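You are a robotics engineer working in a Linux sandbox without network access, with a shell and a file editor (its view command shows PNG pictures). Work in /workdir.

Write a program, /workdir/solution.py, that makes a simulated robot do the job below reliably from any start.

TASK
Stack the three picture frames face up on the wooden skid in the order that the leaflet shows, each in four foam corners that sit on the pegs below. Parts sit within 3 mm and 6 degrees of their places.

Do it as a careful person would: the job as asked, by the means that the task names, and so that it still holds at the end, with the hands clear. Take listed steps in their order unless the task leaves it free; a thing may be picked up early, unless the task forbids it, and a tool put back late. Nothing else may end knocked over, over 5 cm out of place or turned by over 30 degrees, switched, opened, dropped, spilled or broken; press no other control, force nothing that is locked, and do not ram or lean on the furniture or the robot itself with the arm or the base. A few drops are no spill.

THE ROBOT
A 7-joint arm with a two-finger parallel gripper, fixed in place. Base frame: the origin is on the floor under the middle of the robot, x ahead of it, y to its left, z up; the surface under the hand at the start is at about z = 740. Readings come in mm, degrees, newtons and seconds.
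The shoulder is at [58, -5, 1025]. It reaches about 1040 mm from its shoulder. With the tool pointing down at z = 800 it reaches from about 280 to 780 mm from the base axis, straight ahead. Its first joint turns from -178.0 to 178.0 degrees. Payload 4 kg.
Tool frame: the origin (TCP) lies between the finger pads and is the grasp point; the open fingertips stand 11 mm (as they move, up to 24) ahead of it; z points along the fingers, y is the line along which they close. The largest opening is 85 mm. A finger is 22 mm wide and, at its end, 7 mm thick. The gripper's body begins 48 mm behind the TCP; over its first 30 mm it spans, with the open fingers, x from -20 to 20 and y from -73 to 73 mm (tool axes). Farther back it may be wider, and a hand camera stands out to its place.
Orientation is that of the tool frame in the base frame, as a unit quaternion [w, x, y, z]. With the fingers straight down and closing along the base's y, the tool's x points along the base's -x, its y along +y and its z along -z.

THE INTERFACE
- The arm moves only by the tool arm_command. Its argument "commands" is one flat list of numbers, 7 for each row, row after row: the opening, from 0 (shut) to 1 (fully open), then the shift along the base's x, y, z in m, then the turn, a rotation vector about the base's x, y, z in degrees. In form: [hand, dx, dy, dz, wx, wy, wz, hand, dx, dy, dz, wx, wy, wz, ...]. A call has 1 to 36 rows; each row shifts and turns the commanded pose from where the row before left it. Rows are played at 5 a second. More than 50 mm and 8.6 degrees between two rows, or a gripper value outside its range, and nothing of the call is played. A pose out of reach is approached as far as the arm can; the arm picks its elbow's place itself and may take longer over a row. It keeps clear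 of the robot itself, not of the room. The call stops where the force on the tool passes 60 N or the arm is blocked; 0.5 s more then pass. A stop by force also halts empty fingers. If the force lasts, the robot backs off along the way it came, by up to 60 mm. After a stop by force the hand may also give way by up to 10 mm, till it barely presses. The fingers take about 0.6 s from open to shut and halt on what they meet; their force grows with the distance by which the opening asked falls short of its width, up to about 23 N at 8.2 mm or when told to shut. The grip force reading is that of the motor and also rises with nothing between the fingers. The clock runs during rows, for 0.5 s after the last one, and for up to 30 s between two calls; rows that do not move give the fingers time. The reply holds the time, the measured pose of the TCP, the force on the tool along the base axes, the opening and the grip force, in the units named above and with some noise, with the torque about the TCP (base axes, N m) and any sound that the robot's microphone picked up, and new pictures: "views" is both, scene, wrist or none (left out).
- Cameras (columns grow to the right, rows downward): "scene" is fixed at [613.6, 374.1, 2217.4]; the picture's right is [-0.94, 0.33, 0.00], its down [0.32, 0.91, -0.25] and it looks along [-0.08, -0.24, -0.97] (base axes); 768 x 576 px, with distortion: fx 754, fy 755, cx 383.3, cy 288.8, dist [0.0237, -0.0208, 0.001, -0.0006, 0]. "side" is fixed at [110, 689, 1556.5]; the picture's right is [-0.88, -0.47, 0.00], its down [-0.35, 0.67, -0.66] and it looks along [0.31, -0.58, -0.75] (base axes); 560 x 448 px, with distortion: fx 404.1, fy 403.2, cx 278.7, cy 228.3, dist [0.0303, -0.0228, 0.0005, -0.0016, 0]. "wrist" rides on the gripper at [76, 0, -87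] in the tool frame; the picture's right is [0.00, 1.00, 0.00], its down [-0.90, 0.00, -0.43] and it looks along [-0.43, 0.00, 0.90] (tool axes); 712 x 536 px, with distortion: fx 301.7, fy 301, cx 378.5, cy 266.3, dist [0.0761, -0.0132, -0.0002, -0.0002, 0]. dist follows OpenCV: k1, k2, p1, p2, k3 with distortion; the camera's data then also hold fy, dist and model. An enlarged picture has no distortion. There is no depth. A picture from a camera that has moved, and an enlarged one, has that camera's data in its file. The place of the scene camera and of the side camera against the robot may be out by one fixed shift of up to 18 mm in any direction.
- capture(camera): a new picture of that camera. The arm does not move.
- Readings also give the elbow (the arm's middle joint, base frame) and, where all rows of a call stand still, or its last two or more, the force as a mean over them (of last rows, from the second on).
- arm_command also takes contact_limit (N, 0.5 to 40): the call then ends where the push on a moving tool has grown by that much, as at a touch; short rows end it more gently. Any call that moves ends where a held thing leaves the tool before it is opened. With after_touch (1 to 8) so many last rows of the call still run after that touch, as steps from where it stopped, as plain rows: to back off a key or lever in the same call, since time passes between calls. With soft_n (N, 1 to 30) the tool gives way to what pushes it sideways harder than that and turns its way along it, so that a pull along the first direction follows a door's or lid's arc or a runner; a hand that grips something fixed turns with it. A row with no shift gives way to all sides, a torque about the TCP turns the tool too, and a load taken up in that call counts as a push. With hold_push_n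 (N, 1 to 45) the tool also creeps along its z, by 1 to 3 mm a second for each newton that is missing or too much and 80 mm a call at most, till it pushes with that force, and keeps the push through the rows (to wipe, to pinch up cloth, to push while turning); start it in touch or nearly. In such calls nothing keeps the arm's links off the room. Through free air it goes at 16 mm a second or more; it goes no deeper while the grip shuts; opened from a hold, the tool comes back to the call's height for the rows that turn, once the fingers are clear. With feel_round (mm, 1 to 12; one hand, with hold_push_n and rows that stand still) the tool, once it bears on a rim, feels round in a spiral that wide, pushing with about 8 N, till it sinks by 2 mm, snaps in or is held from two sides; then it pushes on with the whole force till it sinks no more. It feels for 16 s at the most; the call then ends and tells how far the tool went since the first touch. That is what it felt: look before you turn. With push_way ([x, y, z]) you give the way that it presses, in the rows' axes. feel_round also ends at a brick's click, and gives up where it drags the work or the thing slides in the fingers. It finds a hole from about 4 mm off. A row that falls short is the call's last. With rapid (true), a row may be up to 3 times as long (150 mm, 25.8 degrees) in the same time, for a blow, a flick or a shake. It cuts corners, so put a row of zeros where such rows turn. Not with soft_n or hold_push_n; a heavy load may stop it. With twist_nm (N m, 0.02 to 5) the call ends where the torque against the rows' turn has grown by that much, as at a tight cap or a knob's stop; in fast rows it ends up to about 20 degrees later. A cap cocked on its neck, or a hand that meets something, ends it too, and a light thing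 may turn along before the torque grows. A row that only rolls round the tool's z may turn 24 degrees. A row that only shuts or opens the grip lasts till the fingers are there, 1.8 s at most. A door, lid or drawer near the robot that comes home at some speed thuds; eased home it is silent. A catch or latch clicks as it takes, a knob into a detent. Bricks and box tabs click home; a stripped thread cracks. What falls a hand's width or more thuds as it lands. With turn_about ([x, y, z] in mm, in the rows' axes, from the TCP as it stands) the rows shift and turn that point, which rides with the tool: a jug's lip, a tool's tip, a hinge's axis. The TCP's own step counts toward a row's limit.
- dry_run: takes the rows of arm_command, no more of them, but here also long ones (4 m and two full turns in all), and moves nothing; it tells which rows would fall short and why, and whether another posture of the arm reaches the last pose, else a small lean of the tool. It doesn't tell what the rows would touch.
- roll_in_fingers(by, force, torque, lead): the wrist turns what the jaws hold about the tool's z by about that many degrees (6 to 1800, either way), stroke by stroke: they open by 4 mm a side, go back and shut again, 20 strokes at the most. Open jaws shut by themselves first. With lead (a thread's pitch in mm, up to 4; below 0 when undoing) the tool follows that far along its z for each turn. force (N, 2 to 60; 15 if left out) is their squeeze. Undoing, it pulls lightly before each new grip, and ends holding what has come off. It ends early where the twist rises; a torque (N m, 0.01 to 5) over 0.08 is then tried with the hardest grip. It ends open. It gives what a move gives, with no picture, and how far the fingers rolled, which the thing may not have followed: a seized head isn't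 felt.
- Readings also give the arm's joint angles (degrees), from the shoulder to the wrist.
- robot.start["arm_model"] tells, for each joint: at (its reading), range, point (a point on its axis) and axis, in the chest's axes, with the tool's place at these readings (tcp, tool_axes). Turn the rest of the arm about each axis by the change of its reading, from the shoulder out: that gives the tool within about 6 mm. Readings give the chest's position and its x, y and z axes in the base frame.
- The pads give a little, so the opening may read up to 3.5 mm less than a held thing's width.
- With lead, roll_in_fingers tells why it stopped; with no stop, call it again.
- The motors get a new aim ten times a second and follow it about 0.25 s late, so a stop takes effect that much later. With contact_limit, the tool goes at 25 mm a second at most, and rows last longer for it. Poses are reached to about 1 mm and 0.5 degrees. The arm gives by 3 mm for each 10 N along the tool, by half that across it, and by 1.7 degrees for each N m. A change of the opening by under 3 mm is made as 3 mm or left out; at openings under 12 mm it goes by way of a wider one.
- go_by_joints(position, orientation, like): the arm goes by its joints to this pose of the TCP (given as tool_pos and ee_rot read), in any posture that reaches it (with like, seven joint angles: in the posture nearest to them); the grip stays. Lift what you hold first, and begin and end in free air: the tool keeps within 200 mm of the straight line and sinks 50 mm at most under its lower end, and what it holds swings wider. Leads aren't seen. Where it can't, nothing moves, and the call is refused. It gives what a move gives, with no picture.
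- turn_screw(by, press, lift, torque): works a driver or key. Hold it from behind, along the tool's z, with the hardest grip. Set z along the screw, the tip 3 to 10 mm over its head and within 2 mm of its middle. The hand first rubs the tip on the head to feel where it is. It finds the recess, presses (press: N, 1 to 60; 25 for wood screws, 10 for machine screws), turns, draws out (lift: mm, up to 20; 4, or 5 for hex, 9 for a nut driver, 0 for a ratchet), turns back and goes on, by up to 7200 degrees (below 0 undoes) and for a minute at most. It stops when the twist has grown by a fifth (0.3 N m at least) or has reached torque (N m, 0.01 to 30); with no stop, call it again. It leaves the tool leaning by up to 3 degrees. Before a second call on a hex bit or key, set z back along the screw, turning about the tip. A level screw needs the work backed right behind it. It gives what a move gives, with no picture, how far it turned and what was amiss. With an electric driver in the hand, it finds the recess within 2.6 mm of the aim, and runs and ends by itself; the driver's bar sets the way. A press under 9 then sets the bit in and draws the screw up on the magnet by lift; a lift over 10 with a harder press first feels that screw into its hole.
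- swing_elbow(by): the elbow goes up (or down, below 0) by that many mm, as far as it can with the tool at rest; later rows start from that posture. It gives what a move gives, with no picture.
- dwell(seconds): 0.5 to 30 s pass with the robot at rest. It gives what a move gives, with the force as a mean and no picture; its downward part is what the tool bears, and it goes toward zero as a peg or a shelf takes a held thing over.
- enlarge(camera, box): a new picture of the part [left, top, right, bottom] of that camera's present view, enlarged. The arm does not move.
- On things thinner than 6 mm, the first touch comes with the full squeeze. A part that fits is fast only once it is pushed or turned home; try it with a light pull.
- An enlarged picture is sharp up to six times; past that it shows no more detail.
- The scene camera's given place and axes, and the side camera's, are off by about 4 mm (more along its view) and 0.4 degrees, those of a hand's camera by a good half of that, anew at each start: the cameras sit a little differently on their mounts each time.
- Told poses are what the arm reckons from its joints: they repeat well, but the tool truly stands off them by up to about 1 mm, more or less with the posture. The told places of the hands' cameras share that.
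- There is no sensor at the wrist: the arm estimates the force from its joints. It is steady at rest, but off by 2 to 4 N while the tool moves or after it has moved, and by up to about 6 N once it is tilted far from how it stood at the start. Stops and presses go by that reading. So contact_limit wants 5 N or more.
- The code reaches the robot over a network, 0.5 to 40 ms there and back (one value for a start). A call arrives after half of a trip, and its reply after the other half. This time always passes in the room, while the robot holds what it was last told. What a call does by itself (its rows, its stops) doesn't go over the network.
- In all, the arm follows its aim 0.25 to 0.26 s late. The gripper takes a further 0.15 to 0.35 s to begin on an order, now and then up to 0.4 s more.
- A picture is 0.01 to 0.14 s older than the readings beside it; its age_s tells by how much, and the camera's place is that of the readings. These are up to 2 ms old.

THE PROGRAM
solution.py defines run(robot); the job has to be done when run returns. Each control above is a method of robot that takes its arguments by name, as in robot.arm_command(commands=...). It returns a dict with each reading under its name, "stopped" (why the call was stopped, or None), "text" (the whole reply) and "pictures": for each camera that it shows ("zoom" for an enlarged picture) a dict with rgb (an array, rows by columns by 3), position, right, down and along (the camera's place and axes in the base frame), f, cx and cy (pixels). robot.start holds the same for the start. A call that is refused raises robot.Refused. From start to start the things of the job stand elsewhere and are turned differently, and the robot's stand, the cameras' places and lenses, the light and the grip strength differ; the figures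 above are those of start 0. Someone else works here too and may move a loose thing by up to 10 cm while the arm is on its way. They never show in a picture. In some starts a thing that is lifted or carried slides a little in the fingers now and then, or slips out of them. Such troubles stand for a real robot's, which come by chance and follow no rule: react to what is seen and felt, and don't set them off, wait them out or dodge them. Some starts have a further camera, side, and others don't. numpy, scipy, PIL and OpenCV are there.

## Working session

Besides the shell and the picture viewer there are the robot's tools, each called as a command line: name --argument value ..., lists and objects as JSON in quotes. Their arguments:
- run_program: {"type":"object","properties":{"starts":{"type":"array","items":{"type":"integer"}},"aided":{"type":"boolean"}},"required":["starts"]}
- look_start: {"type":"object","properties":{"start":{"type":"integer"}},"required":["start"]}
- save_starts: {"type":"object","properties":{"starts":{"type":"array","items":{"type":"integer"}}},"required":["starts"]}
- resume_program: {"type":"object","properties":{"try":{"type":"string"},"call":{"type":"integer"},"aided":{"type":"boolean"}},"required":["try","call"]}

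Start 0 reads:
clock: 0.0
tool_pos: [425.1, -258.2, 988.9]
ee_rot: [-0.001, 0.0, 1.0, 0.0]
contact_force: [0.0, 0.0, 0.0]
wrist_torque: [0.0, 0.0, 0.0]
opening: 85.1
grip_force: 0.1
joint angles: [-20.6, 22.1, 21.2, 90.8, -8.4, 68.7, -136.6]
elbow: [208.1, -62.0, 1414.2]
chest position: [-0.1, -0.1, 1025.0]
chest axes: [[1.0, 0.0, 0.0], [0.0, 1.0, 0.0], [0.0, 0.0, 1.0]]
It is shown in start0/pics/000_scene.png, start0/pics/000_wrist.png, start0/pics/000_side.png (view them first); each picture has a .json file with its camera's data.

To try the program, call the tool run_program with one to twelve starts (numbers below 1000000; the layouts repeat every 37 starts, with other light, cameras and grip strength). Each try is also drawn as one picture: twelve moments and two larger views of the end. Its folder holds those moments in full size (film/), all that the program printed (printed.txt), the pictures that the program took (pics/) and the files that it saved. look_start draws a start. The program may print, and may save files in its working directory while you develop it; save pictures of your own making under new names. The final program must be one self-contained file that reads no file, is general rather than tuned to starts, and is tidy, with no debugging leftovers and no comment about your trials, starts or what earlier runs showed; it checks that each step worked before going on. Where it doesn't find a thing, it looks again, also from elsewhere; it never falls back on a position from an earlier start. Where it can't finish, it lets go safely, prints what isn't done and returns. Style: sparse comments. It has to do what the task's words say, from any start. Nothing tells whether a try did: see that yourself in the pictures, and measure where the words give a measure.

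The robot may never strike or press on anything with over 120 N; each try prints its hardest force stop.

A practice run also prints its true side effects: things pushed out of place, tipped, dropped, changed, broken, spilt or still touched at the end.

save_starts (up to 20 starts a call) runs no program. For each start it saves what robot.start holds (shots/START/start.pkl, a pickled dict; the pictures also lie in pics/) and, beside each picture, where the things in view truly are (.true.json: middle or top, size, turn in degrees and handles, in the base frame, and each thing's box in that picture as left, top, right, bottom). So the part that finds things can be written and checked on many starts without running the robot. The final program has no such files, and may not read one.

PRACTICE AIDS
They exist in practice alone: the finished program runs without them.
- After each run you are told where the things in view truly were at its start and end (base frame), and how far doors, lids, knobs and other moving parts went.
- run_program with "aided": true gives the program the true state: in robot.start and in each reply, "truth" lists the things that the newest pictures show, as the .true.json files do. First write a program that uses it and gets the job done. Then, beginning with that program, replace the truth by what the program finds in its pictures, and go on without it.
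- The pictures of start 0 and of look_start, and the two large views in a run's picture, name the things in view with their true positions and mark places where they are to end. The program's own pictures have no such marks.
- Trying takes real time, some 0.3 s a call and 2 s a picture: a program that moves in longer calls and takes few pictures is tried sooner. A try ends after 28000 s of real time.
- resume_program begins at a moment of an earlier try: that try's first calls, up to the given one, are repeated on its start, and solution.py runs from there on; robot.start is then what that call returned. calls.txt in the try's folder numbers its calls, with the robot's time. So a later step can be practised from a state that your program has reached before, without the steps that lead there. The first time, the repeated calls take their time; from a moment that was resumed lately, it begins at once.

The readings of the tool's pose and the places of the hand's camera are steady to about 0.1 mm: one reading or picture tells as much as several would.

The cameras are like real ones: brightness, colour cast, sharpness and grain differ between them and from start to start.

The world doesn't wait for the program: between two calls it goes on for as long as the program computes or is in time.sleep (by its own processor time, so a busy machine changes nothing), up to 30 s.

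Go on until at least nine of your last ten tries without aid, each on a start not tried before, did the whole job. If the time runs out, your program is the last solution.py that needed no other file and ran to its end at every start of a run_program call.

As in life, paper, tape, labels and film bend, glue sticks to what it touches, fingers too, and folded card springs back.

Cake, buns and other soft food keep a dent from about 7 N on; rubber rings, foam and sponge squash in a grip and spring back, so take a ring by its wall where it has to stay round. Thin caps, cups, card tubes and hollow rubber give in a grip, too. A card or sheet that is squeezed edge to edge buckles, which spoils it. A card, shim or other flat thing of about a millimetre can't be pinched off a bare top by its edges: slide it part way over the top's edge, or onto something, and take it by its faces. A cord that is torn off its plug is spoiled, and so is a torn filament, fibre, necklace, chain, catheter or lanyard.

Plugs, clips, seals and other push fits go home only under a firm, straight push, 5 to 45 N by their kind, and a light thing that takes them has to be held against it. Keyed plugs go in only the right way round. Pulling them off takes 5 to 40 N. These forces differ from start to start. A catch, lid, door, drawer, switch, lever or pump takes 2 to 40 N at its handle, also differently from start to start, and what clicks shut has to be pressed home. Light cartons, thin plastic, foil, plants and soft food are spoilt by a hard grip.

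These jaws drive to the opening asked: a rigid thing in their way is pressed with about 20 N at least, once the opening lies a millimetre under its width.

```bash
cd /workdir; ls -laR . | head -50; cat start0/pics/*.json; nproc; free -g
```

```text
.:
total 16
drwxr-xr-x  4 agent agent 4096 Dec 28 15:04 .
drwxr-xr-x 22 root  root  4096 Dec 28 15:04 ..
drwxr-xr-x  2 agent agent 4096 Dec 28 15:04 pics
drwxr-xr-x  3 agent agent 4096 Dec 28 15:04 start0

./pics:
total 8
drwxr-xr-x 2 agent agent 4096 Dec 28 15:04 .
drwxr-xr-x 4 agent agent 4096 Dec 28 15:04 ..

./start0:
total 12
drwxr-xr-x 3 agent agent 4096 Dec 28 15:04 .
drwxr-xr-x 4 agent agent 4096 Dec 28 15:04 ..
drwxr-xr-x 2 agent agent 4096 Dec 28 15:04 pics

./start0/pics:
total 1444
drwxr-xr-x 2 agent agent   4096 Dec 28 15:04 .
drwxr-xr-x 3 agent agent   4096 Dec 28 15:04 ..
-rw-r--r-- 1 agent agent    270 Jan  1  1970 000_scene.json
-rw-r--r-- 1 agent agent 601996 Jan  1  1970 000_scene.png
-rw-r--r-- 1 agent agent    276 Jan  1  1970 000_side.json
-rw-r--r-- 1 agent agent 395191 Jan  1  1970 000_side.png
-rw-r--r-- 1 agent agent    274 Jan  1  1970 000_wrist.json
-rw-r--r-- 1 agent agent 456778 Jan  1  1970 000_wrist.png
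{"position": [613.6, 374.1, 2217.4], "right": [-0.944, 0.33, 0.0], "down": [0.3191, 0.9128, -0.2548], "along": [-0.0841, -0.2405, -0.967], "f": 754.0, "cx": 383.3, "cy": 288.8, "fy": 755.0, "dist": [0.0237, -0.0208, 0.001, -0.0006, 0], "model": "radial", "age_s": 0.044}{"position": [110.0, 689.0, 1556.5], "right": [-0.8843, -0.4669, 0.0], "down": [-0.3522, 0.6672, -0.6564], "along": [0.3065, -0.5805, -0.7544], "f": 404.1, "cx": 278.7, "cy": 228.3, "fy": 403.2, "dist": [0.0303, -0.0228, 0.0005, -0.0016, 0], "model": "radial", "age_s": 0.023}{"position": [350.0, -258.6, 1075.4], "right": [-0.0015, 1.0, 0.0007], "down": [0.9033, 0.0011, 0.4289], "along": [0.4289, 0.0013, -0.9033], "f": 301.7, "cx": 378.5, "cy": 266.3, "fy": 301.0, "dist": [0.0761, -0.0132, -0.0002, -0.0002, 0], "model": "radial", "age_s": 0.035}2
               total        used        free      shared  buff/cache   available
Mem:               3           0           3           0           0           3
Swap:              0           0           0
```

View /workdir/start0/pics/000_scene.png

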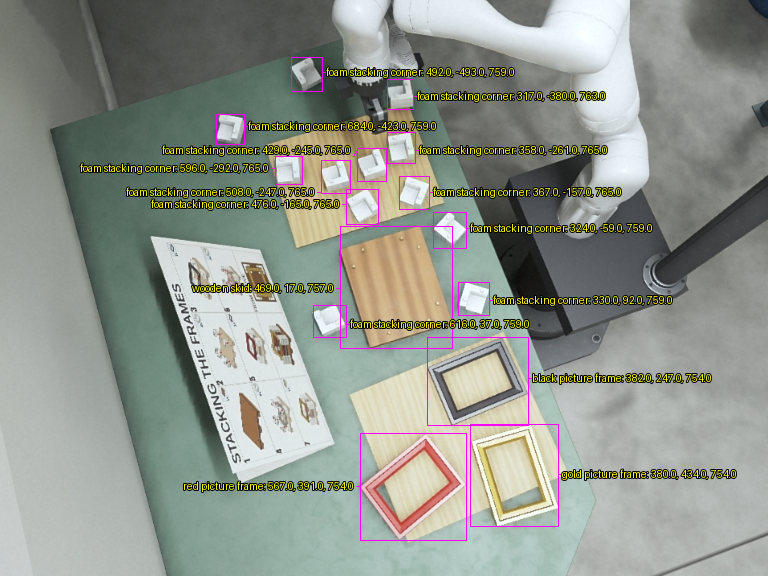

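View /workdir/start0/pics/000_wrist.png

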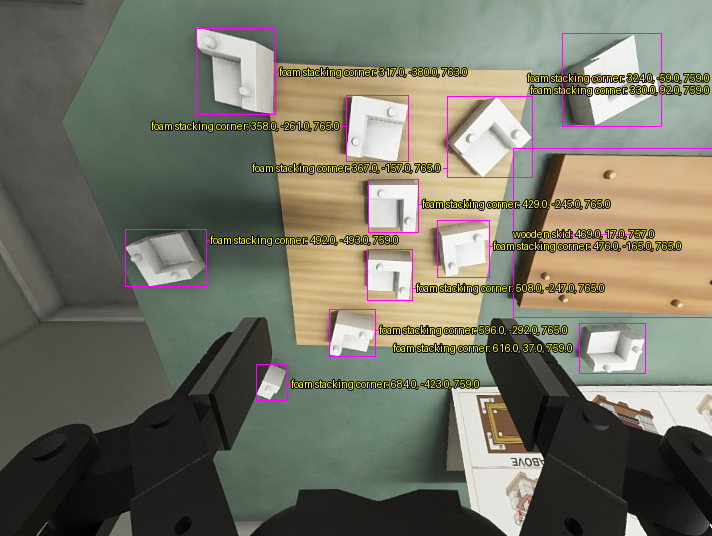

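View /workdir/start0/pics/000_side.png

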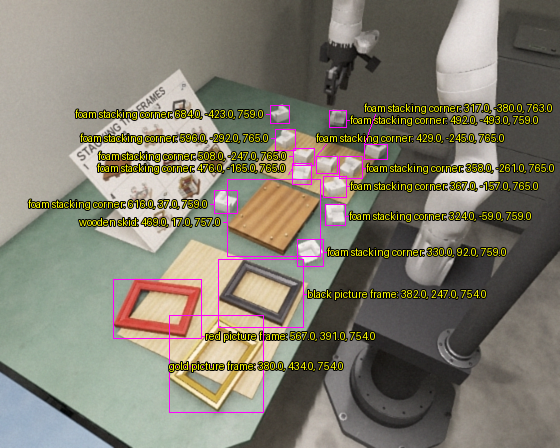

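save_starts --starts '[0,1,2,3,4,5,6,7,8,9,10,11]'

```text
shots/0: start.pkl, pics/000_scene.true.json, pics/000_wrist.true.json, pics/000_side.true.json
shots/1: start.pkl, pics/000_scene.true.json, pics/000_wrist.true.json, pics/000_side.true.json
shots/2: start.pkl, pics/000_scene.true.json, pics/000_wrist.true.json, pics/000_side.true.json
shots/3: start.pkl, pics/000_scene.true.json, pics/000_wrist.true.json, pics/000_side.true.json
shots/4: start.pkl, pics/000_scene.true.json, pics/000_wrist.true.json, pics/000_side.true.json
shots/5: start.pkl, pics/000_scene.true.json, pics/000_wrist.true.json, pics/000_side.true.json
shots/6: start.pkl, pics/000_scene.true.json, pics/000_wrist.true.json, pics/000_side.true.json
shots/7: start.pkl, pics/000_scene.true.json, pics/000_wrist.true.json, pics/000_side.true.json
shots/8: start.pkl, pics/000_scene.true.json, pics/000_wrist.true.json, pics/000_side.true.json
shots/9: start.pkl, pics/000_scene.true.json, pics/000_wrist.true.json, pics/000_side.true.json
shots/10: start.pkl, pics/000_scene.true.json, pics/000_wrist.true.json, pics/000_side.true.json
shots/11: start.pkl, pics/000_scene.true.json, pics/000_wrist.true.json, pics/000_side.true.json
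```

```bash
cd /workdir; ls -R shots | head -40; cat shots/0/pics/*scene.true.json; python3 -c "import cv2,scipy,numpy,sys;print(cv2.__version__,scipy.__version__,numpy.__version__,sys.version)"; pip list 2>/dev/null; which gcc g++ cc
```

```text
shots:
0
1
10
11
2
3
4
5
6
7
8
9

shots/0:
pics
start.pkl

shots/0/pics:
000_scene.json
000_scene.png
000_scene.true.json
000_side.json
000_side.png
000_side.true.json
000_wrist.json
000_wrist.png
000_wrist.true.json

shots/1:
pics
start.pkl

shots/1/pics:
000_scene.json
000_scene.png
000_scene.true.json
000_side.json
000_side.png
000_side.true.json
{"time_s": 0.0, "things": [{"name": "wooden skid", "centre": [469.0, 17.0, 757.0], "size": [210.0, 170.0, 34.0], "yaw": -92.0, "tilt": 0, "foot_top_z": [740.0, 774.0], "box": [340, 226, 452, 348]}, {"name": "foam stacking corner", "centre": [330.0, 92.0, 759.0], "size": [48.0, 48.0, 38.0], "yaw": 53.0, "tilt": 0, "foot_top_z": [740.0, 778.0], "box": [458, 282, 489, 315]}, {"name": "foam stacking corner", "centre": [492.0, -493.0, 759.0], "size": [48.0, 48.0, 38.0], "yaw": 101.0, "tilt": 0, "foot_top_z": [740.0, 778.0], "box": [291, 57, 322, 91]}, {"name": "foam stacking corner", "centre": [616.0, 37.0, 759.0], "size": [48.0, 48.0, 38.0], "yaw": -174.0, "tilt": 0, "foot_top_z": [740.0, 778.0], "box": [313, 305, 346, 337]}, {"name": "foam stacking corner", "centre": [358.0, -261.0, 765.0], "size": [48.0, 48.0, 38.0], "yaw": -9.0, "tilt": 0, "foot_top_z": [746.0, 784.0], "box": [387, 132, 415, 163]}, {"name": "black picture frame", "centre": [382.0, 247.0, 754.0], "size": [160.0, 120.0, 16.0], "yaw": 3.0, "tilt": 0, "foot_top_z": [746.0, 762.0], "box": [427, 337, 528, 425]}, {"name": "foam stacking corner", "centre": [324.0, -59.0, 759.0], "size": [48.0, 48.0, 38.0], "yaw": 119.0, "tilt":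 0, "foot_top_z": [740.0, 778.0], "box": [433, 212, 466, 248]}, {"name": "foam stacking corner", "centre": [429.0, -245.0, 765.0], "size": [48.0, 48.0, 38.0], "yaw": -90.0, "tilt": 0, "foot_top_z": [746.0, 784.0], "box": [357, 148, 386, 181]}, {"name": "foam stacking corner", "centre": [508.0, -247.0, 765.0], "size": [48.0, 48.0, 38.0], "yaw": -93.0, "tilt": 0, "foot_top_z": [746.0, 784.0], "box": [321, 160, 350, 193]}, {"name": "foam stacking corner", "centre": [476.0, -165.0, 765.0], "size": [48.0, 48.0, 38.0], "yaw": 11.0, "tilt": 0, "foot_top_z": [746.0, 784.0], "box": [346, 189, 378, 224]}, {"name": "red picture frame", "centre": [567.0, 391.0, 754.0], "size": [160.0, 120.0, 16.0], "yaw": -161.0, "tilt": 0, "foot_top_z": [746.0, 762.0], "box": [360, 433, 466, 540]}, {"name": "foam stacking corner", "centre": [367.0, -157.0, 765.0], "size": [48.0, 48.0, 38.0], "yaw": -41.0, "tilt": 0, "foot_top_z": [746.0, 784.0], "box": [399, 176, 429, 209]}, {"name": "foam stacking corner", "centre": [596.0, -292.0, 765.0], "size": [48.0, 48.0, 38.0], "yaw": -13.0, "tilt": 0, "foot_top_z": [746.0, 784.0], "box": [275, 156, 302, 184]}, {"name": "foam stacking corner", "centre": [317.0, -380.0, 763.0], "size": [48.0, 48.0, 38.0], "yaw": -101.0, "tilt": 9, "foot_top_z": [740.0, 785.0], "box": [387, 79, 413, 109]}, {"name": "foam stacking corner", "centre": [684.0, -423.0, 759.0], "size": [48.0, 48.0, 38.0], "yaw": -31.0, "tilt": 0, "foot_top_z": [740.0, 778.0], "box": [216, 114, 244, 144]}, {"name": "gold picture frame", "centre": [380.0, 434.0, 754.0], "size": [160.0, 120.0, 16.0], "yaw": 86.0, "tilt": 0, "foot_top_z": [746.0, 762.0], "box": [470, 424, 558, 526]}]}4.12.0 1.16.1 2.3.5 3.13.15 (main, Aug  5 2026, 12:25:43) [GCC 15.3.0]which: no gcc in (/usr/local/sbin:/usr/local/bin:/usr/sbin:/usr/bin:/sbin:/bin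)
which: no g++ in (/usr/local/sbin:/usr/local/bin:/usr/sbin:/usr/bin:/sbin:/bin)
which: no cc in (/usr/local/sbin:/usr/local/bin:/usr/sbin:/usr/bin:/sbin:/bin)
```

```bash
cd /workdir; mkdir -p v; cat > mont.py <<'E'
import sys,cv2,numpy as np
def mont(files,out,cols=3,scale=1.0):
    ims=[cv2.imread(f) if isinstance(f,str) else f for f in files]
    ims=[cv2.resize(i,None,fx=scale,fy=scale,interpolation=cv2.INTER_AREA if scale<1 else cv2.INTER_CUBIC) for i in ims]
    h=max(i.shape[0] for i in ims);w=max(i.shape[1] for i in ims)
    rows=(len(ims)+cols-1)//cols
    M=np.zeros((rows*h,cols*w,3),np.uint8)
    for k,i in enumerate(ims):
        M[k//cols*h:k//cols*h+i.shape[0],k%cols*w:k%cols*w+i.shape[1]]=i
    cv2.imwrite(out,M)
if __name__=="__main__":
    mont(sys.argv[4:],sys.argv[1],int(sys.argv[2]),float(sys.argv[3]))
E
python3 mont.py v/a.png 2 1 shots/{0,1,2,3}/pics/000_scene.png;python3 mont.py v/b.png 2 1 shots/{4,5,6,7}/pics/000_scene.png;python3 mont.py v/c.png 2 1 shots/{8,9,10,11}/pics/000_scene.png
python3 -c "
import pickle
d=pickle.load(open('shots/0/start.pkl','rb'))
for k,v in d.items():
    if k!='pictures': print(k,repr(v))
for k,v in d['pictures'].items(): print(k,{a:b for a,b in v.items() if a!='rgb'})
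"
```

```text
stopped None
text 'clock: 0.0\ntool_pos: [425.1, -258.2, 988.9]\nee_rot: [-0.001, 0.0, 1.0, 0.0]\ncontact_force: [0.0, 0.0, 0.0]\nwrist_torque: [0.0, 0.0, 0.0]\nopening: 85.1\ngrip_force: 0.1\njoint angles: [-20.6, 22.1, 21.2, 90.8, -8.4, 68.7, -136.6]\nelbow: [208.1, -62.0, 1414.2]\nchest position: [-0.1, -0.1, 1025.0]\nchest axes: [[1.0, 0.0, 0.0], [0.0, 1.0, 0.0], [0.0, 0.0, 1.0]]'
clock 0.0
tool_pos [425.1, -258.2, 988.9]
ee_rot [-0.001, 0.0, 1.0, 0.0]
contact_force [0.0, 0.0, 0.0]
wrist_torque [0.0, 0.0, 0.0]
opening 85.1
grip_force 0.1
joint angles [-20.6, 22.1, 21.2, 90.8, -8.4, 68.7, -136.6]
elbow [208.1, -62.0, 1414.2]
chest position [-0.1, -0.1, 1025.0]
chest axes [[1.0, 0.0, 0.0], [0.0, 1.0, 0.0], [0.0, 0.0, 1.0]]
arm_model {'at': [-20.56, 22.13, 21.21, 90.77, -8.37, 68.73, -136.58], 'range': [[-175.0, 175.0], [-126.0, 126.0], [-175.0, 175.0], [2.0, 145.0], [-175.0, 175.0], [-117.0, 117.0], [-175.0, 175.0]], 'point': [[60.0, 0.0, -128.4], [58.1, -5.0, 0.0], [130.1, -38.8, 194.9], [208.4, -61.8, 388.9], [353.5, -190.4, 312.2], [425.4, -258.1, 273.7], [425.3, -258.0, 106.3]], 'axis': [[0.0, 0.0, 1.0], [0.3511, 0.9363, 0.0], [-0.3528, 0.1323, -0.9263], [0.6411, 0.7553, -0.1363], [-0.6768, 0.6401, 0.3636], [0.6869, 0.7267, -0.0007], [0.0012, -0.0001, 1.0]], 'slides': [False, False, False, False, False, False, False], 'tcp': [425.1, -258.0, -35.8], 'tool_axes': [[-1.0, -0.0005, 0.0012], [-0.0005, 1.0, 0.0001], [-0.0012, 0.0001, -1.0]]}
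scene {'position': array([ 613.6,  374.1, 2217.4]), 'right': array([-0.944,  0.33 ,  0.   ]), 'down': array([ 0.3191,  0.9128, -0.2548]), 'along': array([-0.0841, -0.2405, -0.967 ]), 'f': 754.0, 'cx': 383.3, 'cy': 288.8, 'fy': 755.0, 'dist': array([ 0.0237, -0.0208,  0.001 , -0.0006,  0.    ]), 'model': 'radial', 'age_s': 0.044}
wrist {'position': array([ 350. , -258.6, 1075.4]), 'right': array([-1.5e-03,  1.0e+00,  7.0e-04]), 'down': array([0.9033, 0.0011, 0.4289]), 'along': array([ 0.4289,  0.0013, -0.9033]), 'f': 301.7, 'cx': 378.5, 'cy': 266.3, 'fy': 301.0, 'dist': array([ 0.0761, -0.0132, -0.0002, -0.0002,  0.    ]), 'model': 'radial', 'age_s': 0.035}
side {'position': array([ 110. ,  689. , 1556.5]), 'right': array([-0.8843, -0.4669,  0.    ]), 'down': array([-0.3522,  0.6672, -0.6564]), 'along': array([ 0.3065, -0.5805, -0.7544]), 'f': 404.1, 'cx': 278.7, 'cy': 228.3, 'fy': 403.2, 'dist': array([ 0.0303, -0.0228,  0.0005, -0.0016,  0.    ]), 'model': 'radial', 'age_s': 0.023}
```

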